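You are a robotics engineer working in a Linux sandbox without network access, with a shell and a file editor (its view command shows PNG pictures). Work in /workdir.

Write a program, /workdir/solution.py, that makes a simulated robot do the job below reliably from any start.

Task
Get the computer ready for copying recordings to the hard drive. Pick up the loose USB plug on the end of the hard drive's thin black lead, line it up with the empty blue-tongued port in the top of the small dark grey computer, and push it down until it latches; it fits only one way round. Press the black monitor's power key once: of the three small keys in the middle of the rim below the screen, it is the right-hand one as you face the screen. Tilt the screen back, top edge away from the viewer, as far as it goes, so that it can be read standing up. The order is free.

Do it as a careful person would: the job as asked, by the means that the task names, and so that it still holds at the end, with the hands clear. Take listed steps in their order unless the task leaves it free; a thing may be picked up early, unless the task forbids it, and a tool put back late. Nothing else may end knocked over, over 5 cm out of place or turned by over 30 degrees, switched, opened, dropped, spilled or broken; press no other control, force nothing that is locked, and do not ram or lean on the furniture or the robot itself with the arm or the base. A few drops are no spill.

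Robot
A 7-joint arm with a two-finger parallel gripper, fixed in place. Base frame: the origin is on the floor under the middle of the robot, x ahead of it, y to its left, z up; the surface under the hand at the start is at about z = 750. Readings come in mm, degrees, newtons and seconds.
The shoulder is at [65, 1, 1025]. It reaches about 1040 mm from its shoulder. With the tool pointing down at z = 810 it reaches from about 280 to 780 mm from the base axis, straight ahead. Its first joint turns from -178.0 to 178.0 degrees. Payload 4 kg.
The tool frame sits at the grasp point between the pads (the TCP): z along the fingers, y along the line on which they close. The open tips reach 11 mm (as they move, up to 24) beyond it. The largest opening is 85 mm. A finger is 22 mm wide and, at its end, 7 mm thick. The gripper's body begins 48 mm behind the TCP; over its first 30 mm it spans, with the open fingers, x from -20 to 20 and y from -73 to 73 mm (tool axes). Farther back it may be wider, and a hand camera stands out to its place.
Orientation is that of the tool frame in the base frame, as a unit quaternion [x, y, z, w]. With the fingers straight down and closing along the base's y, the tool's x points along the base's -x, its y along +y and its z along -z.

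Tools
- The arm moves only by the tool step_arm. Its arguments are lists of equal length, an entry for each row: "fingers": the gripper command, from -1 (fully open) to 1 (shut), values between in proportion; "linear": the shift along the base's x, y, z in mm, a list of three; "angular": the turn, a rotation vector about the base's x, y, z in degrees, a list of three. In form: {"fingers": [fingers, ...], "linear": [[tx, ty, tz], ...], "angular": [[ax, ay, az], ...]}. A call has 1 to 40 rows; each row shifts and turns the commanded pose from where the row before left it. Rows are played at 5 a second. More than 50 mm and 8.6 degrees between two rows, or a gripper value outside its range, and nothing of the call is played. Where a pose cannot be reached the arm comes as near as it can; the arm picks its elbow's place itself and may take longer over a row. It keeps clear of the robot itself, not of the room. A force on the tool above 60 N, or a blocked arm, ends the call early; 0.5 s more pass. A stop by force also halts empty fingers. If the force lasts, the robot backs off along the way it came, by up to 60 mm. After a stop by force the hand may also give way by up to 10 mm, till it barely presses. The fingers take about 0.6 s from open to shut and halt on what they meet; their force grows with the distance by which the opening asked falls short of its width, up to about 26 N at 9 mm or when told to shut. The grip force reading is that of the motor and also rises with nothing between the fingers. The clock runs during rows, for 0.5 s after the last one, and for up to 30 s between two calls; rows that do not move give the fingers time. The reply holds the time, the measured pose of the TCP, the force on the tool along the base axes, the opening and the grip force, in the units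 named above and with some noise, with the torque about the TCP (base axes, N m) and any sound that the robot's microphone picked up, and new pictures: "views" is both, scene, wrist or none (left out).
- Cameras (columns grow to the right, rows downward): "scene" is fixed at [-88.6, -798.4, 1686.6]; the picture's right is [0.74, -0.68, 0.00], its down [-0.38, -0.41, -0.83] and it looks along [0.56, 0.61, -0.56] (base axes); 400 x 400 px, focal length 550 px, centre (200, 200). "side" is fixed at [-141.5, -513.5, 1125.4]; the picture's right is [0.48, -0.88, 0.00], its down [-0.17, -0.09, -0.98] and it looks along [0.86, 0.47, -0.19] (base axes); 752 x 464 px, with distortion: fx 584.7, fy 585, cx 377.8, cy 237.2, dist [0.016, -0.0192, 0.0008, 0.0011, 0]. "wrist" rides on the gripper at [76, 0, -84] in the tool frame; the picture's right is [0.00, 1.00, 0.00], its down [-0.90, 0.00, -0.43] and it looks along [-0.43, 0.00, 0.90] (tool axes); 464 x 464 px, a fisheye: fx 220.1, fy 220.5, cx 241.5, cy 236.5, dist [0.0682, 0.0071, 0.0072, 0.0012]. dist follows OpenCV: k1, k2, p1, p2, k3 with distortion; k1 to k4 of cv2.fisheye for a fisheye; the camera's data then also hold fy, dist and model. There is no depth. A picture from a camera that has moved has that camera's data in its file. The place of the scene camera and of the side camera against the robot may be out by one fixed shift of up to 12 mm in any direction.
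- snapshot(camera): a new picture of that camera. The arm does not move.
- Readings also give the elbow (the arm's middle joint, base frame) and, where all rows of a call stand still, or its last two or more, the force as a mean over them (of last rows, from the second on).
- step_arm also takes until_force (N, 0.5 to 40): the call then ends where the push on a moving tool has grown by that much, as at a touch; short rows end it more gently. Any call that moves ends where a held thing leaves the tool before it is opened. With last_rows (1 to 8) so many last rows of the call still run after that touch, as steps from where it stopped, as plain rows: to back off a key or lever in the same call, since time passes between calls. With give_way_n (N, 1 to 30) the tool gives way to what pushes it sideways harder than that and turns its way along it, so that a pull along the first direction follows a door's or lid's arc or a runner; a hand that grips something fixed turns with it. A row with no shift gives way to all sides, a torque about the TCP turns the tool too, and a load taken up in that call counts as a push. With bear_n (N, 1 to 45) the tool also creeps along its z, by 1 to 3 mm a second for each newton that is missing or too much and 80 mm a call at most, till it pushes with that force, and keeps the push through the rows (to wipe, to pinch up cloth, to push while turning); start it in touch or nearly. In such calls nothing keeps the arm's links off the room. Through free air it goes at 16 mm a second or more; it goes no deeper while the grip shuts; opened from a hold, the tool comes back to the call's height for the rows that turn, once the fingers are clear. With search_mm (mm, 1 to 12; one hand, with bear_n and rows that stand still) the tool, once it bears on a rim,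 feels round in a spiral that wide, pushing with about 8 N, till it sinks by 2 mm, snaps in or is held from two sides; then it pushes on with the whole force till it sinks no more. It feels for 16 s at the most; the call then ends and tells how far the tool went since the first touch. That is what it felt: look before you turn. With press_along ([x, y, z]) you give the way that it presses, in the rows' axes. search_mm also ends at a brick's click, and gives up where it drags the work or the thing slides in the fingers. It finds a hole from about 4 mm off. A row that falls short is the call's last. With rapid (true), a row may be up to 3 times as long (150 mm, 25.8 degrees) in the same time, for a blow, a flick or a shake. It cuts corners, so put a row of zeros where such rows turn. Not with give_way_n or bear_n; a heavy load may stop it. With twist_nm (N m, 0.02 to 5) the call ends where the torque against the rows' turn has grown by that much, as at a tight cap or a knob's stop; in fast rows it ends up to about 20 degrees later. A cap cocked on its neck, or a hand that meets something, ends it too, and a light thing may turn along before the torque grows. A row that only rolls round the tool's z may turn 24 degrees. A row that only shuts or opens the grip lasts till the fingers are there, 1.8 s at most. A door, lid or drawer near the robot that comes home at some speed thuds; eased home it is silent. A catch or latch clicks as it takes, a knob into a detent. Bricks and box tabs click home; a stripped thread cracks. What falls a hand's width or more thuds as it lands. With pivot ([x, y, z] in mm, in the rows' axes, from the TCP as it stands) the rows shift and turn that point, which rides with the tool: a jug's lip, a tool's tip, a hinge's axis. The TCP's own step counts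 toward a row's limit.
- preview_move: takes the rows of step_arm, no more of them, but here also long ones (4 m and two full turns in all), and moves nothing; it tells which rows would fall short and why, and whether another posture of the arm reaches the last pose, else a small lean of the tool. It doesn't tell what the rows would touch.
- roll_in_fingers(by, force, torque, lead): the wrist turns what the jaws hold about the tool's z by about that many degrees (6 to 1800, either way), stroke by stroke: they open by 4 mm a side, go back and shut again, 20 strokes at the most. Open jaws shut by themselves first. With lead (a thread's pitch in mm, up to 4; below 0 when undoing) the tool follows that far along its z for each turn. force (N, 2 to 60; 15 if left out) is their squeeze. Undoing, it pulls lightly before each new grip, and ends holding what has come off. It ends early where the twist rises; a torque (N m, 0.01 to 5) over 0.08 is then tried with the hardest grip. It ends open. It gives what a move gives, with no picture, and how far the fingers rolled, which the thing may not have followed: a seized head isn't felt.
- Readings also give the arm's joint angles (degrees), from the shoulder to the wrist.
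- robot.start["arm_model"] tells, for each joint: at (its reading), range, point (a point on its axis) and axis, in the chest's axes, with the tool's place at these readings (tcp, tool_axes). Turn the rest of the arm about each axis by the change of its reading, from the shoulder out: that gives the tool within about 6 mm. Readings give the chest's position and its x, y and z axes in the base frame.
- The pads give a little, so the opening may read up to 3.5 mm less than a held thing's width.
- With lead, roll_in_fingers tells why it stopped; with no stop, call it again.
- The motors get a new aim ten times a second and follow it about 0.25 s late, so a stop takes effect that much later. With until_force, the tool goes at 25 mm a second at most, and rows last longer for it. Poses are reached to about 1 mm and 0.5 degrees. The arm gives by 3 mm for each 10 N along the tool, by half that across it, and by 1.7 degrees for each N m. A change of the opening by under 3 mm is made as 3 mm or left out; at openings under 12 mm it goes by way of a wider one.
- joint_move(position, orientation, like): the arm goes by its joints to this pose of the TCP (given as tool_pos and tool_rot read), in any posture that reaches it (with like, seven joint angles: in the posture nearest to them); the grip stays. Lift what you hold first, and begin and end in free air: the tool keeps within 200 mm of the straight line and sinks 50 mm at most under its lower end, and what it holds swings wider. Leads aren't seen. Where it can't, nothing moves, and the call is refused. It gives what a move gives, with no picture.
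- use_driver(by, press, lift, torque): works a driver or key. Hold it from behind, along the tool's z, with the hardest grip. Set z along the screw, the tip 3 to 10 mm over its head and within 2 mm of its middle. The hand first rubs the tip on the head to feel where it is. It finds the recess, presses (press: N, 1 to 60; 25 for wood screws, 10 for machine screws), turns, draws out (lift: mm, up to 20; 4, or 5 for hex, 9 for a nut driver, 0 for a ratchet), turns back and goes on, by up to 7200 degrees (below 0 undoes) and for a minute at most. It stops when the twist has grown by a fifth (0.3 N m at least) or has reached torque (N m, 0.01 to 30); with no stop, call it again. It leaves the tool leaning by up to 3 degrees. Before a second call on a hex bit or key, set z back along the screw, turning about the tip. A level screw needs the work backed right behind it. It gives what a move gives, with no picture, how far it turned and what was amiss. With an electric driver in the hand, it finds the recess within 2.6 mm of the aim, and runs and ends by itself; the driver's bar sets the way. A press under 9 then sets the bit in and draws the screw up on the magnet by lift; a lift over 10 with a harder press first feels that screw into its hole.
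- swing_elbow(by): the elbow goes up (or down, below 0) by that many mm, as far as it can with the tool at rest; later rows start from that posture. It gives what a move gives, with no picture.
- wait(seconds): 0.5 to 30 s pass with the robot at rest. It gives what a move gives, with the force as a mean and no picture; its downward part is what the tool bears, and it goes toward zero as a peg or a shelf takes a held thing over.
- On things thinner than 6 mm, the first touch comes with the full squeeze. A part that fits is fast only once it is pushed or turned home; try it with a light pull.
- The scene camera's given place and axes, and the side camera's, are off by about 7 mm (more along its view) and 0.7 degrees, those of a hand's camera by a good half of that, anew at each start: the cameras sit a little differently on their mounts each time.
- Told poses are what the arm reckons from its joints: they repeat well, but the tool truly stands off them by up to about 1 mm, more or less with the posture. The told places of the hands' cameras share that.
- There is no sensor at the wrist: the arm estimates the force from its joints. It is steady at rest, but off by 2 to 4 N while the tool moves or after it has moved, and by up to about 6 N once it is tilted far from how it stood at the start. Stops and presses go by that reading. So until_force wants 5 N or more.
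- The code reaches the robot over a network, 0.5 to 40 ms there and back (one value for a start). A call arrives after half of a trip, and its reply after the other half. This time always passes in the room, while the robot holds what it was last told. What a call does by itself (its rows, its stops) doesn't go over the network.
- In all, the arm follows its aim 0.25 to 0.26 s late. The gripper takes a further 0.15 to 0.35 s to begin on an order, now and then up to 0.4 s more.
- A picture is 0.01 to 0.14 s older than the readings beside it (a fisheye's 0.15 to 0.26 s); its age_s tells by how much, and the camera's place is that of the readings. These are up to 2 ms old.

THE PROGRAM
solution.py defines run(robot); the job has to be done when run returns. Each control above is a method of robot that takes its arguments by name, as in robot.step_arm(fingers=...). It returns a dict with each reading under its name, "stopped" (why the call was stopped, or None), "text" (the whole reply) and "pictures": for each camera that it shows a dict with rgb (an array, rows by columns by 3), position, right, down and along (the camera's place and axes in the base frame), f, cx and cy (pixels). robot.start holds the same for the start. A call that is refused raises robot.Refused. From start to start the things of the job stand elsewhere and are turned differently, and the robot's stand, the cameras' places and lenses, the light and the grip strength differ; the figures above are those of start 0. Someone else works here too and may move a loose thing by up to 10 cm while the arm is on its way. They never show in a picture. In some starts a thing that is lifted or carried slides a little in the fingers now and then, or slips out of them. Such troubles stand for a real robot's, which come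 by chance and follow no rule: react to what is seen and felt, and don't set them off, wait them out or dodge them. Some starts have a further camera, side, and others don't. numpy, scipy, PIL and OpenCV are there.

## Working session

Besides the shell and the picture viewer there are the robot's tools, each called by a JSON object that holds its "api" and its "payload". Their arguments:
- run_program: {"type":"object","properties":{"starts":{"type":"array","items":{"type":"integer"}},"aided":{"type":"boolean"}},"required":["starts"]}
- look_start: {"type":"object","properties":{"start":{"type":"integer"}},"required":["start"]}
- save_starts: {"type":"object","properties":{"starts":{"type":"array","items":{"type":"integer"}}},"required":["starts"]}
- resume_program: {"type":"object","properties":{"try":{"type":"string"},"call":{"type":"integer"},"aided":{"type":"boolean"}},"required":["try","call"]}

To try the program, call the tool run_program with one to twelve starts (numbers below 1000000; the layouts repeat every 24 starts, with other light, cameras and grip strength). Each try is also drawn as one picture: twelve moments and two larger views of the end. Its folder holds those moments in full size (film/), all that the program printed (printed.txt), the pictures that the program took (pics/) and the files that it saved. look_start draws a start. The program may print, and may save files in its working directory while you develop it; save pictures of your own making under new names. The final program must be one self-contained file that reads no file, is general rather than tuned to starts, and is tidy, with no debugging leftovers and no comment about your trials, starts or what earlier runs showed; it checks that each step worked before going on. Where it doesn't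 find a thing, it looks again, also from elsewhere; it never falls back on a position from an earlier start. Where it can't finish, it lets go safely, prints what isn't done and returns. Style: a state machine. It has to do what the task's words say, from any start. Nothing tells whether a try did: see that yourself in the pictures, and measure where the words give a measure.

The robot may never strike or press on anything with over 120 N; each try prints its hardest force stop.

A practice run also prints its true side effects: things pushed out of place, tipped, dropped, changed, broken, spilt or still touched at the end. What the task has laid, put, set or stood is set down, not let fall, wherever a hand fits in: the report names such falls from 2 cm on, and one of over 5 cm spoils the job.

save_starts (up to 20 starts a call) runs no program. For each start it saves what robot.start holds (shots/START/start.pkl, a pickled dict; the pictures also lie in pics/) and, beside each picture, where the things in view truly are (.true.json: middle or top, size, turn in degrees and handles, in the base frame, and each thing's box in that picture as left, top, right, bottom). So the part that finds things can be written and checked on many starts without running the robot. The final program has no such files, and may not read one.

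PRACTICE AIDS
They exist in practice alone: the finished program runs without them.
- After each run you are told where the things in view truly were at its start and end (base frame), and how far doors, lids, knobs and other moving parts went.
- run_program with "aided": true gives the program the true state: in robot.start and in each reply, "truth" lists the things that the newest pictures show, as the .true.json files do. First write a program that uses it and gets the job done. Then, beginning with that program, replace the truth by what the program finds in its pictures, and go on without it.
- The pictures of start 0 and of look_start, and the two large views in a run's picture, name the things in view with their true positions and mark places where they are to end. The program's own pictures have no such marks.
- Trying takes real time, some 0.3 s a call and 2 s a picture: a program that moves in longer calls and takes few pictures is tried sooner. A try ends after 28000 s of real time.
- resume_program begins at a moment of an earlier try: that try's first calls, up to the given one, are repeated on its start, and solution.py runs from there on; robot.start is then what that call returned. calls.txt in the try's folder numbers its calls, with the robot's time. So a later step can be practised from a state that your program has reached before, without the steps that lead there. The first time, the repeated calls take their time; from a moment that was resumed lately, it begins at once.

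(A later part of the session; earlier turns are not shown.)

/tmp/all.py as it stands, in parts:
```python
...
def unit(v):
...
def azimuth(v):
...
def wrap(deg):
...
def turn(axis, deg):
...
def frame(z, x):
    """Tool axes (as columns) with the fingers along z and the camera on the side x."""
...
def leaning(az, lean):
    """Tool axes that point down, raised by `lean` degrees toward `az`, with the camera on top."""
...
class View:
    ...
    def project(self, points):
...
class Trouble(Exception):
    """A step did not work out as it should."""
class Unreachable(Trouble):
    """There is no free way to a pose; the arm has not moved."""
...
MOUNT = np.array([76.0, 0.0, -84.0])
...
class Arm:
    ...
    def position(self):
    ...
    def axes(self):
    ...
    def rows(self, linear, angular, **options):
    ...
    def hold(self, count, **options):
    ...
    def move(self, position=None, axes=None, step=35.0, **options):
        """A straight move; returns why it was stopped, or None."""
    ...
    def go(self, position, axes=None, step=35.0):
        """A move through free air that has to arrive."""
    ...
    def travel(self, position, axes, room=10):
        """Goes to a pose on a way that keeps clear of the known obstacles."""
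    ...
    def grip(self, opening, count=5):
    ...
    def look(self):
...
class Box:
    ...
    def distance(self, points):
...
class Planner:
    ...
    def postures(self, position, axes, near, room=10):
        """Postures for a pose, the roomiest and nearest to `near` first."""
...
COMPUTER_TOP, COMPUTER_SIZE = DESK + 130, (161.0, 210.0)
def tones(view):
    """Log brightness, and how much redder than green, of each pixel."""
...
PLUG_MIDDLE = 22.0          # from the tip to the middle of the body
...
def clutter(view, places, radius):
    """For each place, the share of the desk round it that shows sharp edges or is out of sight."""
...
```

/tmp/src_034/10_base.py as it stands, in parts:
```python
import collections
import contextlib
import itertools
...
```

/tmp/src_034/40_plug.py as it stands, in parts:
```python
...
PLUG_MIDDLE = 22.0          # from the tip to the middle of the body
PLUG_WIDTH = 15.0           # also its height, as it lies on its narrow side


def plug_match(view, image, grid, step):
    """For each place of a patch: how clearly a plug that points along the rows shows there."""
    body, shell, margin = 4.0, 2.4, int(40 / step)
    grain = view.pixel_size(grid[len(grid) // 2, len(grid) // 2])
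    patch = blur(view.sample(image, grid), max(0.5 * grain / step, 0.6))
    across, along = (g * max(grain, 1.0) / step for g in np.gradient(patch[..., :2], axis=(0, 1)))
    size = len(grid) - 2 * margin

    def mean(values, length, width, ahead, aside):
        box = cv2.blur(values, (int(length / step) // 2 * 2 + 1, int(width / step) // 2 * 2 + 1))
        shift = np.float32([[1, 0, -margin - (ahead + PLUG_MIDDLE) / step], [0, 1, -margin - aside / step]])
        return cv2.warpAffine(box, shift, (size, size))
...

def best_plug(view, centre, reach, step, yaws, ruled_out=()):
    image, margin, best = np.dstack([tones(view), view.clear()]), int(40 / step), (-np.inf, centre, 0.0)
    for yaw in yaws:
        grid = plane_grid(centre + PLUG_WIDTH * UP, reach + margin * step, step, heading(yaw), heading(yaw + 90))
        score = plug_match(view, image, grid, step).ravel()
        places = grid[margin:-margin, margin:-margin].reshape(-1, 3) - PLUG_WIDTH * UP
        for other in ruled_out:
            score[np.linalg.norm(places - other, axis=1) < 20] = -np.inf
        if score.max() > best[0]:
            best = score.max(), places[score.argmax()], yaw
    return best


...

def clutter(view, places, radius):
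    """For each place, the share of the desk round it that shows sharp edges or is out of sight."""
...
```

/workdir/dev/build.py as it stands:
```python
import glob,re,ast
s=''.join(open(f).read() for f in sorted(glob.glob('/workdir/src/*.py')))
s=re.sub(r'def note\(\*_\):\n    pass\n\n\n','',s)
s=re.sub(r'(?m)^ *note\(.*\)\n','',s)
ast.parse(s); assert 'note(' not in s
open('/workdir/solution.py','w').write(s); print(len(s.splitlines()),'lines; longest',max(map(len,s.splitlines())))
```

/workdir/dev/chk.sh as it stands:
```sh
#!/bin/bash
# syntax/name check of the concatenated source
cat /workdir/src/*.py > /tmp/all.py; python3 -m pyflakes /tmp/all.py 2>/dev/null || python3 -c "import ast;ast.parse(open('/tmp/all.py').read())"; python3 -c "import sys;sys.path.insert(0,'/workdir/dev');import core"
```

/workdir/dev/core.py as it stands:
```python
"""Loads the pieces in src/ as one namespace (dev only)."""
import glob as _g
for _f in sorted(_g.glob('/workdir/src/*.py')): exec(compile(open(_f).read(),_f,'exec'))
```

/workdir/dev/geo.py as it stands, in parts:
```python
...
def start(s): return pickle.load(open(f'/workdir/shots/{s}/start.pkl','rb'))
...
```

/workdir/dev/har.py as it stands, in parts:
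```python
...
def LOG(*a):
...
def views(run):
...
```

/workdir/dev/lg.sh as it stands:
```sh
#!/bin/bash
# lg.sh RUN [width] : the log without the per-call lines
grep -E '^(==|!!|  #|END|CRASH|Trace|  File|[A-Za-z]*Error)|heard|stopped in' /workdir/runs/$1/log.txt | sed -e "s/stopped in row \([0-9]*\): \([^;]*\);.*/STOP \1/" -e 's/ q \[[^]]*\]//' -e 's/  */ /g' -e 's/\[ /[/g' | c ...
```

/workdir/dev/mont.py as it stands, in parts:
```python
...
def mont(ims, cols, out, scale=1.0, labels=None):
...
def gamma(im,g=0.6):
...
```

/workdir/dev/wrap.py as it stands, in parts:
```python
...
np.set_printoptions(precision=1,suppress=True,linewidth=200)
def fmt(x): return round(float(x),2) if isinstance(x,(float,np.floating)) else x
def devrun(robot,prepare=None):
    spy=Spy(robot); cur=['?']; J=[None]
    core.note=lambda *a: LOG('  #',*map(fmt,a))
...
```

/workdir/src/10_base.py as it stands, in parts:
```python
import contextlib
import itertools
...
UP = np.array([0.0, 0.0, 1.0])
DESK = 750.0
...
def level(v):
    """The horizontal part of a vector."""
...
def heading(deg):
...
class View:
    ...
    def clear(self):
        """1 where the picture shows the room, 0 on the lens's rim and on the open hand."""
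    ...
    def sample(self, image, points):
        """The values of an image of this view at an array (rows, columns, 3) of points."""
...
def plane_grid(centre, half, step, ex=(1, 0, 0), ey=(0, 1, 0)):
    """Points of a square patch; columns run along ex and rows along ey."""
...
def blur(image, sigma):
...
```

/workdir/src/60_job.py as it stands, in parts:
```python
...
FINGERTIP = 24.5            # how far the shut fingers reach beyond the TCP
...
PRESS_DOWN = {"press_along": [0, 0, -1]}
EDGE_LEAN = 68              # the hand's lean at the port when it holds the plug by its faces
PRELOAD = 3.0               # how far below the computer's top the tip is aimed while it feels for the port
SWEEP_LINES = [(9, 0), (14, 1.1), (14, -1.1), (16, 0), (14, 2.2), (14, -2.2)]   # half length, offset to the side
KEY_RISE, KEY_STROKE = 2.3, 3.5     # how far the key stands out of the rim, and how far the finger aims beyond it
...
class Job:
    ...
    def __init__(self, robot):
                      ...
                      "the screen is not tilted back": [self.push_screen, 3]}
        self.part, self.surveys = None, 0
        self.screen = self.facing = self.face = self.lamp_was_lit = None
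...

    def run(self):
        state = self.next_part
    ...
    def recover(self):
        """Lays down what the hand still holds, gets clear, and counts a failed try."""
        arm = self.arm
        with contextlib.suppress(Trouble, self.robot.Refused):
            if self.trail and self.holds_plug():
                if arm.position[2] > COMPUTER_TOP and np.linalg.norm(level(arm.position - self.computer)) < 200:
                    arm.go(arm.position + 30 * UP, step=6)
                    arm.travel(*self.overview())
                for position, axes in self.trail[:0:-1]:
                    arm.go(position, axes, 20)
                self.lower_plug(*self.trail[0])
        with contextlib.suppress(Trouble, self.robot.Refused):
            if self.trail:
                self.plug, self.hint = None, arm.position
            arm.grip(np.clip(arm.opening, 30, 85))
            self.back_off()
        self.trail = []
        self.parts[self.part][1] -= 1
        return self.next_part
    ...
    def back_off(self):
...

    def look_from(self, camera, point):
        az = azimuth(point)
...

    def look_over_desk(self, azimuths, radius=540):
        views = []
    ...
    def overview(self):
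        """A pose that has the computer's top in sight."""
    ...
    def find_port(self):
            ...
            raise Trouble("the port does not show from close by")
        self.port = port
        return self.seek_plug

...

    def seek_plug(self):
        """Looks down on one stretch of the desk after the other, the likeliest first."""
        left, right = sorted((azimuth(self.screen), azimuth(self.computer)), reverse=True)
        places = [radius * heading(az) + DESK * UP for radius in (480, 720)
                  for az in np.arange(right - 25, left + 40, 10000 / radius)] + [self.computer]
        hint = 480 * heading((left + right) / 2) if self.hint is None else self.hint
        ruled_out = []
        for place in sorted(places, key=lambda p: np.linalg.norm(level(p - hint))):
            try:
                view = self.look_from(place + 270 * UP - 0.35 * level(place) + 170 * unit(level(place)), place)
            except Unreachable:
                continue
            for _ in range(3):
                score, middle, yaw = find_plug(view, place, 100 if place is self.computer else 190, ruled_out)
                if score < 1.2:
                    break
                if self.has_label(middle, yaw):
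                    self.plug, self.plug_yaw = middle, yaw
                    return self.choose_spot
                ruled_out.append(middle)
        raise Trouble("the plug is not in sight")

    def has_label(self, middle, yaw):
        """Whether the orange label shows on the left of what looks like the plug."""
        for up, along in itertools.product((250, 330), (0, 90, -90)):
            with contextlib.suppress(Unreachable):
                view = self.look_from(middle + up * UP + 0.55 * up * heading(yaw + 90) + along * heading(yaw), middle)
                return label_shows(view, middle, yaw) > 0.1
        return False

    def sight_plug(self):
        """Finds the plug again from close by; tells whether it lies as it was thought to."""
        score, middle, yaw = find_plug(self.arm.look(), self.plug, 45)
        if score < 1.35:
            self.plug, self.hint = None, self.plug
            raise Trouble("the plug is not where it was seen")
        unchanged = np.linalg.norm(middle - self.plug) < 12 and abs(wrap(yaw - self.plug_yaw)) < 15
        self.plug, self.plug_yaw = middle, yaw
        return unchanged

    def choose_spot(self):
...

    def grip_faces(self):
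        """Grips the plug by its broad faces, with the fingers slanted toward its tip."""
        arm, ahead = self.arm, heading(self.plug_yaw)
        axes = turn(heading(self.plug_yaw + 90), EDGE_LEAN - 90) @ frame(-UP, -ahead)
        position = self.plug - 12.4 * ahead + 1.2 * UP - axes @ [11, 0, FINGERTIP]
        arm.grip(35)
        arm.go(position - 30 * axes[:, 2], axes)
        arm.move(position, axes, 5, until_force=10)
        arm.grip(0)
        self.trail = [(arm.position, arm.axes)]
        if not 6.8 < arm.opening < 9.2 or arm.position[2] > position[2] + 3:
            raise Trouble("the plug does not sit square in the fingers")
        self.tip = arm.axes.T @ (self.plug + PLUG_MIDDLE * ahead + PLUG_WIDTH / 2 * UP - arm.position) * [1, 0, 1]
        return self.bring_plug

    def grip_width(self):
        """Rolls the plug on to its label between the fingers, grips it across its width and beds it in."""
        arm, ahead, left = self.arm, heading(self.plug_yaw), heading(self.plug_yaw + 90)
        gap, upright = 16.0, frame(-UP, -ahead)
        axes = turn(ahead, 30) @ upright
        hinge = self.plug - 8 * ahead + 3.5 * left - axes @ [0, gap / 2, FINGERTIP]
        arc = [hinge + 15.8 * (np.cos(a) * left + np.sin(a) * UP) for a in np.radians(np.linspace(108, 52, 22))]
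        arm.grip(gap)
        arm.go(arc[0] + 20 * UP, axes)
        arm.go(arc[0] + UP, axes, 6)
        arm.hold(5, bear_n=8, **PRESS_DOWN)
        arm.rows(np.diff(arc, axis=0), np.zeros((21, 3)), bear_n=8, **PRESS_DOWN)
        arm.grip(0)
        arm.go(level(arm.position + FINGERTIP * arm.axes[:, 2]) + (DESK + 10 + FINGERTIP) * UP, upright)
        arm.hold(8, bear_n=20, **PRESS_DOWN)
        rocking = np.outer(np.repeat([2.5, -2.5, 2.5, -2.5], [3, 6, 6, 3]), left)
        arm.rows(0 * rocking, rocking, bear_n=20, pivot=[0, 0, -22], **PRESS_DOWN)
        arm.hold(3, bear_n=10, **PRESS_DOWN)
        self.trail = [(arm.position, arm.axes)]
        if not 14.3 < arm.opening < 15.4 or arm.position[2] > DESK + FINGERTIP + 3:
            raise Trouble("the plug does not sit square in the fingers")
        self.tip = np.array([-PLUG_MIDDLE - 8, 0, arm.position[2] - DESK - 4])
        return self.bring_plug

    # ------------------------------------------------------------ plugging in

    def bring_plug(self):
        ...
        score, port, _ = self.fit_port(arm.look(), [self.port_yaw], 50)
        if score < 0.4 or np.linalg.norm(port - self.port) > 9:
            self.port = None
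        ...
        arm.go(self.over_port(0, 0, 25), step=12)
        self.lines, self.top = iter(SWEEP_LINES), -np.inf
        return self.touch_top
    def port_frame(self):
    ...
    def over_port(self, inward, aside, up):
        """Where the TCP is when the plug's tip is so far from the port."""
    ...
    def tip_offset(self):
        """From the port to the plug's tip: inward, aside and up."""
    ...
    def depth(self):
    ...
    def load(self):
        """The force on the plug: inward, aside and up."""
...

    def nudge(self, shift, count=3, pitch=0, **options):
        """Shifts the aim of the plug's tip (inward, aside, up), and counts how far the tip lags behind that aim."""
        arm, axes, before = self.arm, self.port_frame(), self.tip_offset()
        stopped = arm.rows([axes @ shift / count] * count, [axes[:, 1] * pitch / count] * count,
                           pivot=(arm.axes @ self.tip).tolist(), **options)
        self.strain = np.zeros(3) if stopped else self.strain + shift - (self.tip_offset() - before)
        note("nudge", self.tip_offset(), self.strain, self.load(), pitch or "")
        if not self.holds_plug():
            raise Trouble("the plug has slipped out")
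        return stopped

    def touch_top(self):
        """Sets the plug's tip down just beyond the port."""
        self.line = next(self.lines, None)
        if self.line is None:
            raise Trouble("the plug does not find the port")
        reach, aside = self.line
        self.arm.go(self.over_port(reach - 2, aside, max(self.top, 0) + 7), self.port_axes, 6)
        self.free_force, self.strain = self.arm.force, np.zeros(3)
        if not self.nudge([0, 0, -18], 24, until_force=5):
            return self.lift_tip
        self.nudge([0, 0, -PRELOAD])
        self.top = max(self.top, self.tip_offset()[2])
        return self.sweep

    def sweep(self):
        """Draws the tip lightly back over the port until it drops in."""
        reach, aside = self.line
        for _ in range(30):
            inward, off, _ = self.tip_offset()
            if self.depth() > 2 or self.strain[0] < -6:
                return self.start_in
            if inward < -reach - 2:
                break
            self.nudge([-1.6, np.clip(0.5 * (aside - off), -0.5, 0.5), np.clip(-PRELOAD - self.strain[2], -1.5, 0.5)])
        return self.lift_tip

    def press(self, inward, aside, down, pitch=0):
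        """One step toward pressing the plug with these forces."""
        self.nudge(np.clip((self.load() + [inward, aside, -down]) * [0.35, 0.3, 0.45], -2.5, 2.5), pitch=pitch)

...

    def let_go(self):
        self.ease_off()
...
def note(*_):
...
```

```bash
cd /workdir
for r in 043_start20 043_start22; do dev/lg.sh $r | sed -n '/== seek_plug/,/!!/p' | grep -E 'find_plug|label|!!' | head -12 | tr '\n' ';' | sed 's/ # //g; s/find_plug//g'; echo; done; echo; dev/lg.sh 043_start5 | grep -E '# plug|== (grip|bring|view|shift|recover)|find_plug|label' | head -34 | cut -c1-100
```

```text
 1.66 [441.4 -156.7 750. ] 178; 1.32 [406.8 -256.2 750. ] 148; 0.96 [628.2 -6.9 750. ] 70; 0.86 [625.6 -40.9 750. ] 286; 0.98 [540.2 -128.2 750. ] 92; 0.79 [561.5 387.4 750. ] 210; 1.39 [727.1 235.3 750. ] 202;label_shows 0.04; 1.13 [557.3 327. 750. ] 130; 1.4 [396. -275.2 750. ] 144;label_shows -1.07; 1.13 [456.1 -264. 750. ] 66;
 1.75 [443.6 -156.4 750. ] 184; 1.07 [573.7 -261.7 750. ] 298; 1.02 [629.5 -6.6 750. ] 76; 1.14 [462. -258.6 750. ] 66; 0.95 [566. 384.6 750. ] 198; 1.21 [558.6 326. 750. ] 130;label_shows -0.1; 1.5 [721.1 260.2 750. ] 182;label_shows -0.01; 1.3 [657.2 19.2 750. ] 188; 1.21 [456. -264.9 750. ] 64; 0.94 [300. -362.9 750. ] 104;

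 # plug [442.0, -209.0, 757.0] [750.0, 765.0] in tool [-622. 470. 9.5]
 # plug [442.0, -209.0, 757.0] [750.0, 765.0] in tool [-487.8 331. 170. ]
 # plug [442.0, -209.0, 757.0] [750.0, 765.0] in tool [-411.8 107.7 259.7]
 # plug [442.0, -209.0, 757.0] [750.0, 765.0] in tool [-417.5 -145.9 253.3]
 # plug [442.0, -209.0, 757.0] [750.0, 765.0] in tool [-389. 240.2 -27. ]
 # plug [442.0, -209.0, 757.0] [750.0, 765.0] in tool [-315.7 350.7 -307.6]
 # plug [442.0, -209.0, 757.0] [750.0, 765.0] in tool [-11. 80.1 164.2]
 # find_plug 1.78 [442.6 -206.1 750. ] 186
 # plug [442.0, -209.0, 757.0] [750.0, 765.0] in tool [-11. -115.5 152.9]
 # label_shows 0.33
 # plug [442.0, -209.0, 757.0] [750.0, 765.0] in tool [-85. 299.7 201.8]
== shift_plug call 31
 # plug [442.0, -209.0, 757.0] [750.0, 765.0] in tool [-5.2 2.9 71.2]
 # find_plug 2.18 [442. -208.6 750. ] 184
 # plug [501.0, 135.0, 758.0] [750.0, 766.0] in tool [-25.9 1.9 110.2]
 # find_plug 1.91 [501.9 134.6 750. ] 84
== view_plug call 49
 # plug [501.0, 135.0, 758.0] [750.0, 766.0] in tool [76.3 1.8 77. ]
 # find_plug 2.23 [501.3 136.8 750. ] 84
== grip_faces call 55
== bring_plug call 59
 # plug [728.0, 50.0, 1013.0] [989.0, 1038.0] in tool [-1.7 -0.1 22.6]
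== recover call 218
 # plug [492.0, 109.0, 758.0] [750.0, 766.0] in tool [4.2 -66.2 168.7]
 # find_plug 1.8 [492.1 105.7 750. ] 320
 # plug [492.0, 109.0, 758.0] [750.0, 766.0] in tool [-32.4 81.5 158. ]
 # label_shows -0.09
 # find_plug 0.74 [509.2 82.2 750. ] 112
 # plug [492.0, 109.0, 758.0] [750.0, 766.0] in tool [-3.5 116.1 165.1]
 # find_plug 0.9 [605.5 262.4 750. ] 10
 # plug [492.0, 109.0, 758.0] [750.0, 766.0] in tool [-188.5 -5.2 45.2]
 # find_plug 1.44 [728. 185. 750.] 204
 # plug [492.0, 109.0, 758.0] [750.0, 766.0] in tool [-211.4 -135.4 10.9]
 # label_shows -0.01
```

```bash
cd /workdir && python3 - <<'E'
import re
cur=None;out=[]
for l in open('runs/043_start5/log.txt'):
    if l.startswith('=='):
        cur=l.split()[1]
        if cur=='recover':break
        if cur in('sweep','start_in','push_home'): out.append('\n'+cur+': ')
    m=re.match(r'\s*# nudge \[([^]]*)\] \[([^]]*)\] \[([^]]*)\]',l)
    if m and cur in('sweep','start_in','push_home'):
        p=[float(x) for x in m[1].split()];f=[float(x) for x in m[3].split()]
        out.append('%.0f,%.1f,%.1f'%tuple(p)+('|%.0f '%f[2] if cur!='sweep' else ' '))
print(''.join(out))
import sys; sys.path.insert(0,'dev')
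from har import *; from mont import *
from core import *
vs=views('043_start5'); ims=[]
for i in (11,12,13,14):
    v=vs[i]; u,w=np.clip(np.rint(v.project(np.array(v.T['hard drive plug']['centre']))).astype(int),70,394); ims.append(gamma(v.rgb[w-70:w+70,u-70:u+70,::-1],.6))
mont(ims,4,'view/a.png',2)
for r in ['043_start5','043_start1','040_start0','040_start10']:
    v=[v for v in views(r) if v.tag=='bring_plug'][0]; t=v.T['hard drive plug']; print(r,t['yaw'],t['tilt'],t['foot_top_z'],(v.tool.T@(t['centre']-v.tcp)).round(1))
E
```

```text
sweep: 7,-0.1,-1.0 6,-0.2,-0.8 4,-0.3,-1.0 3,-0.3,-0.9 2,-0.0,-0.8 0,0.0,-1.0 -2,0.2,-0.8 -3,0.6,-1.1 -4,-0.3,-2.8 -4,-0.2,-2.8 -5,-0.2,-2.9 -6,-0.3,-2.6 -8,-0.2,-2.6 -10,-0.0,-2.4 -12,-0.0,-2.7 
sweep: 13,1.0,-0.6 12,0.7,-0.9 10,1.3,-0.6 9,1.2,-0.8 7,1.3,-0.8 5,1.3,-0.9 4,1.3,-1.0 3,1.4,-0.8 1,1.1,-1.0 -1,1.0,-1.1 -2,1.0,-1.1 -4,0.8,-1.2 -5,1.0,-1.3 -6,1.0,-1.3 -8,1.0,-1.5 -10,1.2,-1.3 -11,1.2,-1.4 -12,1.0,-1.5 -14,1.0,-2.1 -15,0.9,-1.6 -17,1.0,-2.0 
sweep: 13,-0.6,-1.9 11,-0.9,-1.8 9,-1.0,-2.1 8,-1.2,-2.3 7,-1.4,-2.3 4,-1.4,-2.7 
start_in: 4,-1.4,-2.8|7 4,-1.3,-2.9|7 4,-1.3,-2.9|9 4,-1.4,-2.9|9 4,-1.3,-3.0|9 4,-1.3,-3.0|9 4,-1.3,-3.0|10 4,-1.3,-3.0|10 4,-1.3,-3.0|11 4,-1.3,-3.0|9 4,-1.3,-3.0|10 4,-1.3,-3.0|10 
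sweep: 
start_in: 14,-0.2,-3.5|7 15,-0.1,-3.6|9 15,-0.1,-3.6|8 15,0.0,-3.6|10 15,0.0,-3.7|10 15,0.1,-3.6|9 15,0.2,-3.7|10 15,0.2,-3.7|10 15,0.6,-3.7|11 15,0.7,-3.7|9 15,0.6,-3.7|9 16,0.7,-3.7|10 
sweep: 
start_in: 12,2.4,-3.6|6 12,2.5,-3.7|7 12,2.4,-3.7|7 12,2.5,-3.7|8 12,2.5,-3.6|10 11,2.2,-3.9|8 11,2.2,-4.1|9 11,2.2,-4.7|10 11,2.2,-4.7|10 9,2.4,-5.5|10 
push_home: 9,2.5,-5.6|11 9,2.5,-5.6|13 8,2.7,-6.3|14 6,2.7,-8.6|14 3,2.7,-12.0|14 2,2.7,-14.7|14 2,2.8,-14.6|15 2,2.8,-14.7|17 2,2.9,-14.7|19 2,2.9,-14.7|21 2,2.9,-14.7|23 2,2.9,-14.8|23 2,2.6,-14.6|25 3,2.7,-14.5|25 3,2.7,-14.3|27 3,2.7,-14.0|26 3,2.8,-13.9|26 2,3.0,-14.0|25 2,2.9,-14.1|25 2,2.6,-14.4|26 1,2.8,-14.5|25 0,2.8,-14.7|26 -0,2.7,-14.9|26 -1,2.7,-14.9|24 -2,2.8,-15.1|26 -2,2.7,-15.0|24 -2,2.9,-15.0|26 -2,3.0,-14.9|26 -1,3.0,-15.0|26 -1,3.0,-14.7|26 -1,3.1,-14.8|25 -1,3.1,-14.7|22 -1,3.0,-14.7|21 -1,3.1,-14.7|20 -1,3.1,-14.7|17 -1,3.2,-14.8|16 -1,3.2,-14.8|14 -1,3.1,-14.8|12 -1,3.1,-14.8|10 -1,3.1,-14.8|9 -1,3.1,-14.8|6 -2,2.9,-14.7|4 -2,2.9,-14.7|3 -3,2.2,-14.8|1 
043_start5 -173.0 20 [989.0, 1038.0] [-1.7 -0.1 22.6]
043_start1 -172.0 20 [990.0, 1038.0] [-1.  -0.4 23. ]
040_start0 -169.0 20 [989.0, 1037.0] [-3.7 -0.3 22.3]
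040_start10 -172.0 20 [988.0, 1036.0] [-2.7  0.1 22.8]
```

View /workdir/view/a.png

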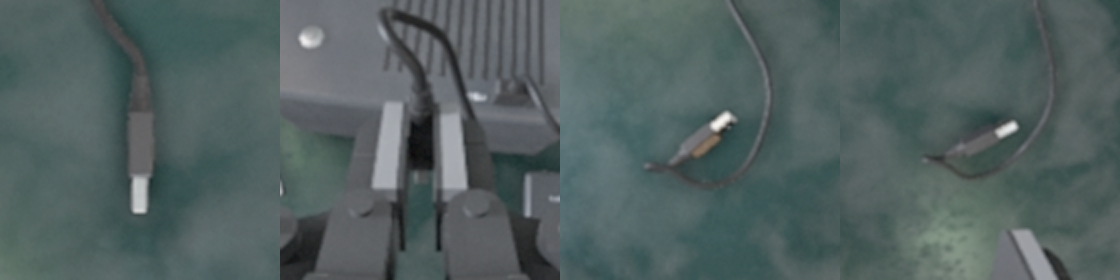

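```bash
cd /workdir && python3 - <<'E'
import re,glob
for r in ['043_start5','043_start22','043_start23','040_start3','040_start0','043_start18']:
    cur=None;out=[]
    for l in open(f'runs/{r}/log.txt'):
        if l.startswith('=='):
            if cur=='sweep':break
            cur=l.split()[1]
        m=re.match(r'\s*# nudge \[([^]]*)\] \[([^]]*)\] \[([^]]*)\]',l)
        if m and cur=='sweep':
            p=[float(x) for x in m[1].split()];f=[float(x) for x in m[3].split()]; out.append('%.1f|%.1f,%.0f'%(p[2],f[0],f[2]))
    print(r[9:],' '.join(out))
def sub(path,a,b,cnt=1):
    s=open(path).read(); assert a in s,(path,a[:60]); open(path,'w').write(s.replace(a,b,cnt))
P='src/40_plug.py'
sub(P,'''PLUG_WIDTH = 15.0           # also its height, as it lies on its narrow side
''','''PLUG_WIDTH, PLUG_THICKNESS = 15.0, 8.0

# A plug on a level surface: the place under its body, its heading, and whether it lies on a broad face.
Plug = collections.namedtuple("Plug", "place yaw flat")
''')
sub(P,'def plug_match(view, image, grid, step):','def plug_match(view, image, grid, step, flat):')
sub(P,'''    body, shell, margin = 4.0, 2.4, int(40 / step)
''','''    (body, shell), margin = (7.5, 6.0) if flat else (4.0, 2.4), int(40 / step)
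''')
s=open(P).read(); i=s.index('def best_plug'); k=s.index('def clutter')
s=s[:i]+'''def best_plug(view, centre, reach, step, yaws, flat, ruled_out=()):
    image, margin, best = np.dstack([tones(view), view.clear()]), int(40 / step), (-np.inf, Plug(centre, 0.0, flat))
    top = (PLUG_THICKNESS if flat else PLUG_WIDTH) * UP
    for yaw in yaws:
        grid = plane_grid(centre + top, reach + margin * step, step, heading(yaw), heading(yaw + 90))
        score = plug_match(view, image, grid, step, flat).ravel()
        places = grid[margin:-margin, margin:-margin].reshape(-1, 3) - top
        for other in ruled_out:
            score[np.linalg.norm(places - other, axis=1) < 20] = -np.inf
        if score.max() > best[0]:
            best = score.max(), Plug(places[score.argmax()], yaw, flat)
    return best


def find_plug(view, centre, reach, ruled_out=()):
    """The best match on the level of `centre`: its score, and how the plug lies."""
    step, yaws = 1.5 if reach > 80 else 1.0, np.arange(0, 360, 10)
    rough = [best_plug(view, centre, reach, step, yaws, flat, ruled_out)[1] for flat in (False, True)]
    return max((best_plug(view, place, 3, 0.5, yaw + np.arange(-10, 11, 2), flat) for place, yaw, flat in rough),
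               key=lambda found: found[0])


def label_shows(view, plug):
    """How much more orange the plug's left side (a flat one's top) is than its tail and the desk at both its ends."""
    orange = -np.diff(np.log(blur(view.rgb.astype(np.float32), 0.6) + 12), axis=2)
    ahead, left = heading(plug.yaw), heading(plug.yaw + 90)

    def tone(point):
        return view.sample(orange, point + np.linspace(-6, 6, 7)[None, :, None] * ahead).mean((0, 1))

    def contrast(place):
        face = place + (PLUG_THICKNESS * UP if plug.flat else 4 * left + PLUG_WIDTH / 2 * UP)
        others = [face + 26 * ahead, face - 24 * ahead] + [place + PLUG_WIDTH * UP - 2 * left] * (not plug.flat)
        return np.min(tone(face) - [tone(point) for point in others])

    return max(contrast(plug.place + aside * left) for aside in range(-4, 5))


'''+s[k:]
open(P,'w').write(s)
sub('src/10_base.py','import contextlib','import collections\nimport contextlib')
E
cat > dev/t20.py <<'E'
# scores of edge / flat hypotheses: true and best false, in kept views
import sys; sys.path.insert(0,'/workdir/dev')
from har import *; from core import *
np.set_printoptions(precision=0,suppress=True)
run=sys.argv[1]
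for i in map(int,sys.argv[2:]):
    v=views(run)[i]; t=v.T['hard drive plug']; p=level(t['centre'])+DESK*UP
    hit=v.position+v.axes[:,2]*(DESK-v.position[2])/v.axes[2,2]; Y=np.arange(0,360,10); o=[]
    for flat in (False,True):
        s,g=best_plug(v,p,12,1,Y,flat); s,g=best_plug(v,g.place,3,.5,g.yaw+np.arange(-10,11,2),flat)
        f,h=best_plug(v,hit,190,1.5,Y,flat,[p]); f,h=best_plug(v,h.place,3,.5,h.yaw+np.arange(-10,11,2),flat)
        o.append(f'true {s:.2f} y{g.yaw} lab {label_shows(v,g):.2f} false {f:.2f} {h.place[:2]}')
    print(i,v.tag,t['foot_top_z'][1],round(np.linalg.norm(v.position-p)),' | '.join(o))
E
python3 dev/t20.py 034_start10 6 7 9 11 15 16 17 18 19 20; python3 dev/t20.py 043_start5 13 14 16 17
```

```text
5 -1.0|2.6,3 -0.8|3.2,3 -1.0|4.0,2 -0.9|3.3,2 -0.8|2.9,2 -1.0|4.3,2 -0.8|5.4,2 -1.1|5.1,2 -2.8|6.0,1 -2.8|8.7,1 -2.9|9.5,2 -2.6|9.3,2 -2.6|8.8,2 -2.4|6.9,3 -2.7|6.5,3
22 0.9|1.5,4 0.8|3.4,4 1.0|1.1,4 0.9|3.4,3 0.9|3.1,4 1.3|2.5,4 -1.2|1.5,2
23 1.9|2.4,4 1.8|2.6,4 1.8|3.3,4 1.7|3.8,4 1.9|3.1,4 1.8|3.1,3 1.9|3.1,4 -0.9|4.4,3
3 0.5|1.2,5 0.6|2.5,4 0.5|3.6,3 0.5|4.6,3 0.3|4.3,4 0.4|3.9,5 -2.0|6.7,0
0 1.4|2.3,3 1.5|2.6,4 1.1|2.5,3 1.3|3.0,3 -1.7|2.5,1
18 0.2|2.0,6 0.4|2.0,5 0.4|3.8,4 0.3|2.5,4 0.3|3.6,4 0.4|3.6,5 -2.4|4.6,2
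6 seek_plug 765.0 280 true 1.86 y180 lab -0.03 false 1.40 [ 408. -258.] | true 1.22 y188 lab -0.01 false 0.70 [ 460. -249.]
7 seek_plug 765.0 287 true 1.47 y170 lab 0.29 false 0.99 [ 463. -259.] | true 1.34 y180 lab 0.32 false 1.10 [ 464. -257.]
9 shift_plug 765.0 185 true 1.99 y184 lab -0.02 false 0.91 [ 527. -352.] | true 0.99 y180 lab -0.05 false 0.83 [ 505. -346.]
11 view_plug 765.0 171 true 1.93 y86 lab -0.04 false 1.16 [448. 439.] | true 0.81 y86 lab -0.03 false 0.99 [454. 447.]
15 seek_plug 758.0 288 true 1.23 y22 lab -0.05 false 0.56 [270. -33.] | true 1.92 y22 lab -0.06 false 0.70 [507. 184.]
16 seek_plug 758.0 285 true 1.00 y30 lab -0.06 false 0.84 [570. 379.] | true 1.74 y24 lab -0.03 false 0.92 [559. 329.]
17 seek_plug 758.0 293 true 1.21 y30 lab -0.06 false 0.91 [583. 309.] | true 1.83 y24 lab -0.04 false 0.92 [506. 189.]
18 seek_plug 758.0 297 true 0.82 y60 lab -0.02 false 1.57 [730. 236.] | true 0.99 y22 lab -0.03 false 1.18 [624. 394.]
19 seek_plug 758.0 387 true -2.46 y158 lab 0.01 false 1.24 [735. 231.] | true -2.89 y168 lab 0.02 false 0.73 [734. 234.]
20 seek_plug 758.0 346 true -2.62 y168 lab 0.00 false 1.32 [734. 232.] | true -3.01 y246 lab 0.00 false 0.61 [783. -24.]
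13 seek_plug 766.0 275 true 1.81 y320 lab -0.00 false 0.75 [509.  82.] | true 1.58 y324 lab 0.18 false 0.48 [643. -10.]
14 seek_plug 766.0 280 true 1.22 y314 lab -0.09 false 0.87 [579. 263.] | true 1.05 y310 lab -0.03 false 1.16 [630. 317.]
16 seek_plug 766.0 301 true 1.12 y290 lab -0.19 false 1.24 [718. 214.] | true 0.89 y264 lab -0.18 false 1.21 [622. 342.]
17 seek_plug 766.0 339 true -2.50 y152 lab -0.00 false 1.17 [732. 179.] | true -2.96 y146 lab 0.01 false 0.64 [733. 182.]
```

```bash
cd /workdir && python3 - <<'E'
J='src/60_job.py'; s=open(J).read()
def cut(s,a,b,new):
    i=s.index(a); k=s.index(b,i); return s[:i]+new+s[k:]
s=cut(s,'    def look_from(','    def look_over_desk','''    def look_at(self, point, *offsets):
        """A picture of a point, taken from the first of these offsets that the camera can safely get to."""
        az = azimuth(point)
        for back, offset in itertools.product((0, 50, 100, 170), offsets):
            sight = back * heading(az) - offset
            axes = leaning(az, np.clip(20 + np.degrees(np.arctan2(sight @ heading(az), -sight[2])), 0, 70))
            with contextlib.suppress(Unreachable):
                self.arm.travel(point - sight - axes @ MOUNT, axes, room=35)
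                return self.arm.look()
        raise Unreachable("there is no room to look")

''')
s=cut(s,'    def seek_plug(','    def grip_faces','''    def seek_plug(self):
        """Looks down on one stretch of the desk after the other, the likeliest first."""
        left, right = sorted((azimuth(self.screen), azimuth(self.computer)), reverse=True)
        places = [radius * heading(az) + DESK * UP for radius in (480, 700)
                  for az in np.arange(right - 25, left + 40, 10000 / radius)] + [self.computer]
        hint = 480 * heading((left + right) / 2) if self.hint is None else self.hint
        places.sort(key=lambda place: np.linalg.norm(level(place - hint)))
        ruled_out = []
        for place in [level(hint) + DESK * UP] + places:
            if self.arm.planner.obstacles["monitor"].distance(place) < 30:
                continue
            with contextlib.suppress(Unreachable):
                view = self.look_at(place, 270 * UP + 170 * unit(level(place)) - 0.35 * level(place))
                for _ in range(3):
                    score, plug = find_plug(view, place, 100 if place is self.computer else 190, ruled_out)
                    if score < 1.15:
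                        break
                    if self.confirm_plug(plug):
                        return self.choose_spot
                    ruled_out.append(plug.place)
        raise Trouble("the plug is not in sight")

    def confirm_plug(self, guess):
        """Whether what looks like the plug does so from closer by, or else has its orange label."""
        with contextlib.suppress(Unreachable):
            score, self.plug = find_plug(self.look_at(guess.place, 220 * UP, 280 * UP), guess.place, 25)
            return score > 1.7 or score > 1.25 and self.sees_label()
        return False

    def sees_label(self):
        """Whether the label is on the plug's left side, or on top if it lies flat."""
        side = heading(self.plug.yaw + 90) * (0 if self.plug.flat else 0.5)
        view = self.look_at(self.plug.place, 230 * (UP + side), 310 * (UP + side))
        return label_shows(view, self.plug) > 0.1

    def sight_plug(self, reach=45):
        """Finds the plug again from close by; tells whether it lies as it was thought to."""
        before = self.plug
        score, self.plug = find_plug(self.arm.look(), before.place, reach)
        self.hint = before.place
        if score < 1.35:
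            raise Trouble("the plug is not where it was seen")
        return np.linalg.norm(self.plug.place - before.place) < 12 and abs(wrap(self.plug.yaw - before.yaw)) < 15

    def choose_spot(self):
        """Picks a bare piece of desk, well away from the monitor, where the hand has room to take the plug."""
        if self.spot is None:
            side = np.sign(wrap(azimuth(self.computer) - azimuth(self.screen)))
            places = np.array([radius * heading(azimuth(self.screen) + side * az) + DESK * UP
                               for radius in (440, 480, 520) for az in range(30, 64, 3)])
            gaps = self.arm.planner.obstacles["monitor"].distance(places)
            view = self.look_at(places[np.abs(gaps - 300).argmin()], 330 * UP)
            place = places[(clutter(view, places, 80) + np.abs(gaps - 300) / 2000).argmin()]
            self.spot = Plug(place, azimuth(place) + side * 110, False)
        return self.check_lie

    def check_lie(self):
        """Decides whether the plug can be gripped for the port as it lies, and else how to lay it anew."""
        place, yaw, flat = self.plug
        self.roll = 0
        if np.linalg.norm(place - self.spot.place) < 70 and abs(wrap(yaw - self.spot.yaw)) < 65:
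            label = self.sees_label()
            if label != flat and (self.by_width or not flat):
                return self.view_plug
            self.roll = 40 * (-1 if label or not flat and self.layings % 2 else 1)
        self.layings += 1
        if self.layings % 4 == 0:
            raise Trouble("the plug does not stay the right way up")
        return self.shift_plug

    def holds_plug(self):
        return self.arm.fingers > 0.9 and 5 < self.arm.opening < 19

    def grasp(self, plug, way, lean, roll):
        """The pose in which the fingertips are beside a plug's body, just over the surface."""
        ahead = way * heading(plug.yaw)
        axes = turn(heading(plug.yaw), roll) @ leaning(azimuth(ahead), lean)
        lowest = 1.2 + 11 * abs(axes[2, 0]) + 14 * abs(axes[2, 1])
        return plug.place + lean / 5 * ahead + lowest * UP - FINGERTIP * axes[:, 2], axes

    def shifting_grasp(self):
        """A grasp from above that the arm can get to, and from which the wrist can turn to the spot."""
        swing = wrap(self.spot.yaw - self.plug.yaw) - wrap(azimuth(self.spot.place) - azimuth(self.plug.place))
        for roll, lean, way in itertools.product((0, 20, -20), (28, 0, 50), (-1, 1)):
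            position, axes = self.grasp(self.plug, way, lean, roll)
            wrist = wrap(azimuth(way * heading(self.plug.yaw)) - azimuth(self.plug.place))
            if (max(abs(wrist), abs(wrist + swing)) < 165
                    and self.arm.planner.postures(position - 50 * axes[:, 2], axes, self.arm.joints)):
                return way, lean, roll
        raise Trouble("the plug lies out of reach")

    def shift_plug(self):
        """Takes the plug from where it lies and lays it on the bare spot."""
        arm = self.arm
        for _ in range(3):
            way, lean, roll = self.shifting_grasp()
            position, axes = self.grasp(self.plug, way, lean, roll)
            arm.travel(position - 50 * axes[:, 2], axes)
            if self.sight_plug():
                break
        position, axes = self.grasp(self.plug, way, lean, roll)
        arm.grip(32)
        arm.go(position - 22 * axes[:, 2], axes, 10)
        arm.move(position, axes, 4, until_force=8)
        arm.grip(0)
        self.trail = [(arm.position, axes)]
        if not self.holds_plug():
            raise Trouble("the fingers missed the plug")
        self.carry(arm.position + 60 * UP, axes, 10)
        position, laid = self.grasp(self.spot, way, lean, self.roll)
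        midway = level(arm.position + position) / 2 + arm.position[2] * UP
        self.carry(midway, turn(UP, wrap(self.spot.yaw - self.plug.yaw) / 2) @ axes, 25)
        self.carry(position + 60 * UP, laid, 25)
        self.lay_down(position, laid)
        self.plug = self.spot
        self.sight_plug(70)
        return self.check_lie

    def carry(self, position, axes, step):
        self.arm.go(position, axes, step)
        self.trail.append((position, axes))
        if not self.holds_plug():
            raise Trouble("the plug has slipped out")

    def lay_down(self, position, axes):
        arm = self.arm
        arm.go(position + 20 * UP, axes, 15)
        arm.move(position + 0.5 * UP, axes, 3, until_force=10)
        arm.grip(arm.opening + 16)
        self.trail, self.hint = [], position
        self.back_off()

    def view_plug(self):
        """Measures the plug's place from straight above."""
        ahead, flat = heading(self.plug.yaw), self.plug.flat
        self.arm.travel(self.plug.place + 85 * UP + MOUNT[0] * ahead, frame(-UP, -ahead))
        if not self.sight_plug() or self.plug.flat != flat:
            raise Trouble("the plug has moved")
        return self.grip_faces if not self.by_width else self.grip_width if flat else self.roll_plug

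''')
s=cut(s,'    def grip_faces','    # ------------------------------------------------------------ plugging in','''    def grip_faces(self):
        """Grips the plug by its broad faces, with the fingers slanted toward its tip."""
        arm, place, ahead = self.arm, self.plug.place, heading(self.plug.yaw)
        axes = turn(heading(self.plug.yaw + 90), EDGE_LEAN - 90) @ frame(-UP, -ahead)
        position = place - 12.4 * ahead + 1.2 * UP - axes @ [11, 0, FINGERTIP]
        arm.grip(35)
        arm.go(position - 30 * axes[:, 2], axes)
        arm.move(position, axes, 5, until_force=10)
        arm.grip(0)
        self.trail = [(arm.position, arm.axes)]
        if not 6.8 < arm.opening < 9.2 or arm.position[2] > position[2] + 3:
            raise Trouble("the plug does not sit square in the fingers")
        self.tip = arm.axes.T @ (place + PLUG_MIDDLE * ahead + PLUG_WIDTH / 2 * UP - arm.position) * [1, 0, 1]
        return self.bring_plug

    def roll_plug(self):
        """Rolls the plug on to its label between the fingers, and shuts them before the lead can turn it back."""
        arm, ahead, left = self.arm, heading(self.plug.yaw), heading(self.plug.yaw + 90)
        gap, axes = 16.0, turn(ahead, 30) @ frame(-UP, -ahead)
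        hinge = self.plug.place - 8 * ahead + 3.5 * left - axes @ [0, gap / 2, FINGERTIP]
        arc = [hinge + 15.8 * (np.cos(a) * left + np.sin(a) * UP) for a in np.radians(np.linspace(108, 52, 22))]
        arm.grip(gap)
        arm.go(arc[0] + 20 * UP, axes)
        arm.go(arc[0] + UP, axes, 6)
        arm.hold(5, bear_n=8, **PRESS_DOWN)
        arm.rows(np.diff(arc, axis=0), np.zeros((21, 3)), bear_n=8, **PRESS_DOWN)
        arm.grip(0)
        self.trail = [(arm.position, arm.axes)]
        arm.go(level(arm.position + FINGERTIP * arm.axes[:, 2]) + (DESK + 10 + FINGERTIP) * UP, frame(-UP, -ahead))
        return self.bed_plug

    def grip_width(self):
        """Grips a plug that lies flat across its width."""
        arm, ahead = self.arm, heading(self.plug.yaw)
        position = self.plug.place - 8 * ahead + (1.2 + FINGERTIP) * UP
        arm.grip(35)
        arm.go(position + 25 * UP, frame(-UP, -ahead))
        arm.move(position, step=5, until_force=10)
        arm.grip(0)
        return self.bed_plug

    def bed_plug(self):
        """Presses the held plug on to the desk, rocking, so that it lies square and deep between the pads."""
        arm = self.arm
        arm.hold(8, bear_n=20, **PRESS_DOWN)
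        rocking = np.outer(np.repeat([2.5, -2.5, 2.5, -2.5], [3, 6, 6, 3]), heading(self.plug.yaw + 90))
        arm.rows(0 * rocking, rocking, bear_n=20, pivot=[0, 0, -22], **PRESS_DOWN)
        arm.hold(3, bear_n=10, **PRESS_DOWN)
        self.trail = [(arm.position, arm.axes)]
        if not 14.3 < arm.opening < 15.6 or arm.position[2] > DESK + FINGERTIP + 3:
            raise Trouble("the plug does not sit square in the fingers")
        self.tip = np.array([-PLUG_MIDDLE - 8, 0, arm.position[2] - DESK - PLUG_THICKNESS / 2])
        return self.bring_plug

''')
s=s.replace("self.lines, self.top = iter(SWEEP_LINES), -np.inf","self.lines = list(SWEEP_LINES)")
s=cut(s,'    def nudge(','    def let_go','''    def nudge(self, shift, count=3, pitch=0, **options):
        """Shifts the aim of the plug's tip (inward, aside, up), and pitches the hand about the tip."""
        arm, axes = self.arm, self.port_frame()
        stopped = arm.rows([axes @ shift / count] * count, [axes[:, 1] * pitch / count] * count,
                           pivot=(arm.axes @ self.tip).tolist(), **options)
        note("nudge", self.tip_offset(), self.load(), pitch or "")
        if not self.holds_plug():
            raise Trouble("the plug has slipped out")
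        return stopped

    def press(self, inward, aside, down, pitch=0):
        """One step toward pressing the plug with these forces."""
        self.nudge(np.clip((self.load() + [inward, aside, -down]) * [0.35, 0.3, 0.45], -2.5, 2.5), pitch=pitch)

    def ease_off(self):
        for _ in range(16):
            self.press(0, 0, -2)
            if self.load()[2] < 2:
                break

    def touch_top(self):
        """Sets the plug's tip down just beyond the port."""
        if not self.lines:
            raise Trouble("the plug does not find the port")
        reach, aside = self.lines[0]
        self.arm.go(self.over_port(reach, aside, 14), self.port_axes, 6)
        self.free_force = self.arm.force
        if not self.nudge([0, 0, -22], 30, until_force=5) or self.tip_offset()[2] < -3.5:
            raise Trouble("the plug has shifted in the fingers")
        self.nudge([0, 0, -PRELOAD])
        self.top = self.tip_offset()[2]
        return self.sweep

    def sweep(self):
        """Draws the tip lightly back over the port until it drops in or is held."""
        reach, aside = self.lines.pop(0)
        heights, drags = [self.top], []
        for _ in range(int(2 * reach / 1.4) + 2):
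            self.nudge([-1.4, np.clip(0.5 * (aside - self.tip_offset()[1]), -0.5, 0.5), 0])
            heights.append(self.tip_offset()[2])
            drags.append(self.load()[0])
            if heights[-1] < max(heights[-3:]) - 1.2 or drags[-1] > np.median(drags[2:] + [3.5]) + 3:
                return self.push_home
        return self.lift_tip

    def lift_tip(self):
        self.ease_off()
        self.nudge([0, 0, max(self.depth(), 0) + 10], 8)
        return self.touch_top

    def push_home(self):
        """Pushes lightly into the port's mouth, then firmly; where the plug sticks, it is wiggled and rocked."""
        self.arm.heard, start, pitched = "", self.tip_offset(), 0
        way = -np.sign(start[0])    # a plug that has turned in the fingers meets the port early or late
        remedies = [(3, 0, 0), (-3, 0, 0), (0, 3, 0), (0, -3, 0)] + [(0, 0, 2 * way)] * 7 + [(0, 0, -2 * way)] * 10
        for _ in range(60):
            force = 25 if self.depth() > 4.5 else 11
            stuck = self.load()[2] > force - 2.5
            if stuck and not remedies:
                break
            inward, aside, pitch = remedies.pop(0) if stuck else (0, 0, 0)
            self.press(inward, aside, force, pitch)
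            pitched += pitch
            if "snap" in self.arm.heard:
                return self.let_go
            if np.linalg.norm(level(self.tip_offset() - start)) > 5 + abs(pitched) / 2:
                break
        if self.depth() < 3:
            return self.lift_tip
        self.ease_off()
        raise Trouble("the plug does not latch")

''')
s=s.replace("SWEEP_LINES = [(9, 0), (14, 1.1), (14, -1.1), (16, 0), (14, 2.2), (14, -2.2)]","SWEEP_LINES = [(10, 0), (14, 1.1), (14, -1.1), (16, 0), (14, 2.2), (14, -2.2)]")
s=s.replace('''        self.port = port
''','''        self.port = port - PORT_BIAS * self.inward
''').replace("PRELOAD = 3.0 ","PORT_BIAS = 2.5             # the slanted look puts the port this much too far away\nPRELOAD = 3.0 ")
s=s.replace("np.linalg.norm(port - self.port) > 9","np.linalg.norm(port - self.port) > 12")
s=cut(s,'        self.part, self.surveys','    def run(','''        self.part, self.surveys, self.layings = None, 0, 0
        self.screen = self.facing = self.face = self.key = self.key_view = self.edge = self.lamp_was_lit = None
        self.computer = self.port = self.port_yaw = self.port_axes = self.inward = self.by_width = None
        self.plug = self.hint = self.spot = self.roll = self.tip = self.top = self.free_force = None
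        self.trail, self.lines = [], []

''')
s=cut(s,'        arm = self.arm\n        with contextlib.suppress(Trouble, self.robot.Refused):\n            if self.trail and','        self.parts[self.part][1] -= 1','''        arm = self.arm
        with contextlib.suppress(Trouble, self.robot.Refused):
            if self.trail and self.holds_plug():
                if arm.position[2] > COMPUTER_TOP and np.linalg.norm(level(arm.position - self.computer)) < 200:
                    arm.go(arm.position + 30 * UP, step=6)
                    arm.travel(*self.overview())
                for position, axes in self.trail[:0:-1]:
                    arm.go(position, axes, 20)
                self.lay_down(*self.trail[0])
        with contextlib.suppress(Trouble, self.robot.Refused):
            if self.trail:
                self.trail, self.hint = [], arm.position
            arm.grip(np.clip(arm.opening, 32, 85))
            self.back_off()
''')
open(J,'w').write(s)
E
dev/chk.sh; python3 dev/build.py
python3 - <<'E'
# dev wrapper: injected drops
s=open('/workdir/dev/wrap.py').read()
s=s.replace("def fmt(x): return","def fmt(x):\n    if isinstance(x,core.Plug): return f'{x.place} {x.yaw:.0f} {\"flat\" if x.flat else \"edge\"}'\n    return")
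s+='''
def inject_drops(job,plan):
    """plan: list of (state name, n-th carry in it, share of the way); each is used once, in order."""
    plan=list(plan); carry=job.carry; a=job.arm
    def carry2(position,axes,step):
        import inspect
        name=inspect.stack()[1].function
        if plan and plan[0][0]==name and plan[0][1]==len(job.trail):
            share=plan.pop(0)[2]; rv=core.Rotation.from_matrix(axes@a.axes.T).as_rotvec()
            a.go(a.position+share*(position-a.position),core.Rotation.from_rotvec(share*rv).as_matrix()@a.axes,step)
            a.grip(30); a.grip(0); LOG('!! INJECTED drop at',a.position); raise core.Trouble('dropped')
        carry(position,axes,step)
    job.carry=carry2
'''
open('/workdir/dev/wrap.py','w').write(s)
E
cat > solution.py <<'E'
import sys; sys.path.insert(0,'/workdir/dev')
from wrap import *
def prep(job):
    for k in list(job.parts)[1:]: del job.parts[k]
    inject_drops(job,[('shift_plug',1,.9),('shift_plug',2,.7),('bring_plug',1,1),('bring_plug',2,.8),('bring_plug',3,.5),('bring_plug',3,1)])
    job.parts[list(job.parts)[0]][1]=10
    return job.next_part
def run(robot): devrun(robot,prep)
E
```

```text
1175 lines; longest 120
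```

{"api": "run_program", "payload": {"starts": [5], "aided": true}}

```text
start 5: the program ran to its end; ended at 0 s after 0 calls; force stops 0; side effects: none; picture: runs/044_start5/film.png
truly, at the start (base frame, mm): hard drive plug middle [442.0, -209.0, 757.0], turned 33.0 degrees; small computer middle [851.0, 60.0, 815.0], turned 178.0 degrees; monitor screen middle [636.0, -384.0, 962.0], turned to 0.0 degrees (shut -15.0, open 4.0)
truly, at the end (base frame, mm): hard drive plug middle [442.0, -209.0, 757.0], turned 33.0 degrees; small computer middle [851.0, 60.0, 815.0], turned 178.0 degrees; monitor screen middle [636.0, -384.0, 962.0], turned to 0.0 degrees (shut -15.0, open 4.0)
truly, parts that move: monitor screen turns from -15 (shut) to 4 (open) degrees: 0 at the start, 0 to 0 on the way, 0 at the end
CRASH
```

```bash
cd /workdir; cat > dev/pl.sh <<'E'
#!/bin/bash
# pl.sh RUN : plug-finding story
/workdir/dev/lg.sh $1 | grep -E '^(==|!!|END|CRASH)|find_plug|label|# plug' | grep -v -E 'next_part|find_port|finish' | awk '/# plug/{t="T("$3$4" "$7")"; gsub(/\.0/,"",t); gsub(/[][]/,"",t); if(t!=last) printf "%s ",t; last=t; next} /^==/{printf "%s%s ", ($2=="recover"?"\n":""), $2; next} {sub(/ # find_plug/,""); sub(/ # label_shows/,"L"); gsub(/\.[0-9]? /," "); sub(/ 750\.? ?\]/,"]"); printf "%s; ",$0}'; echo
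E
chmod +x dev/pl.sh; dev/pl.sh 044_start5 | cut -c1-700
```

```text
CRASH Traceback (most recent call last):; 
```

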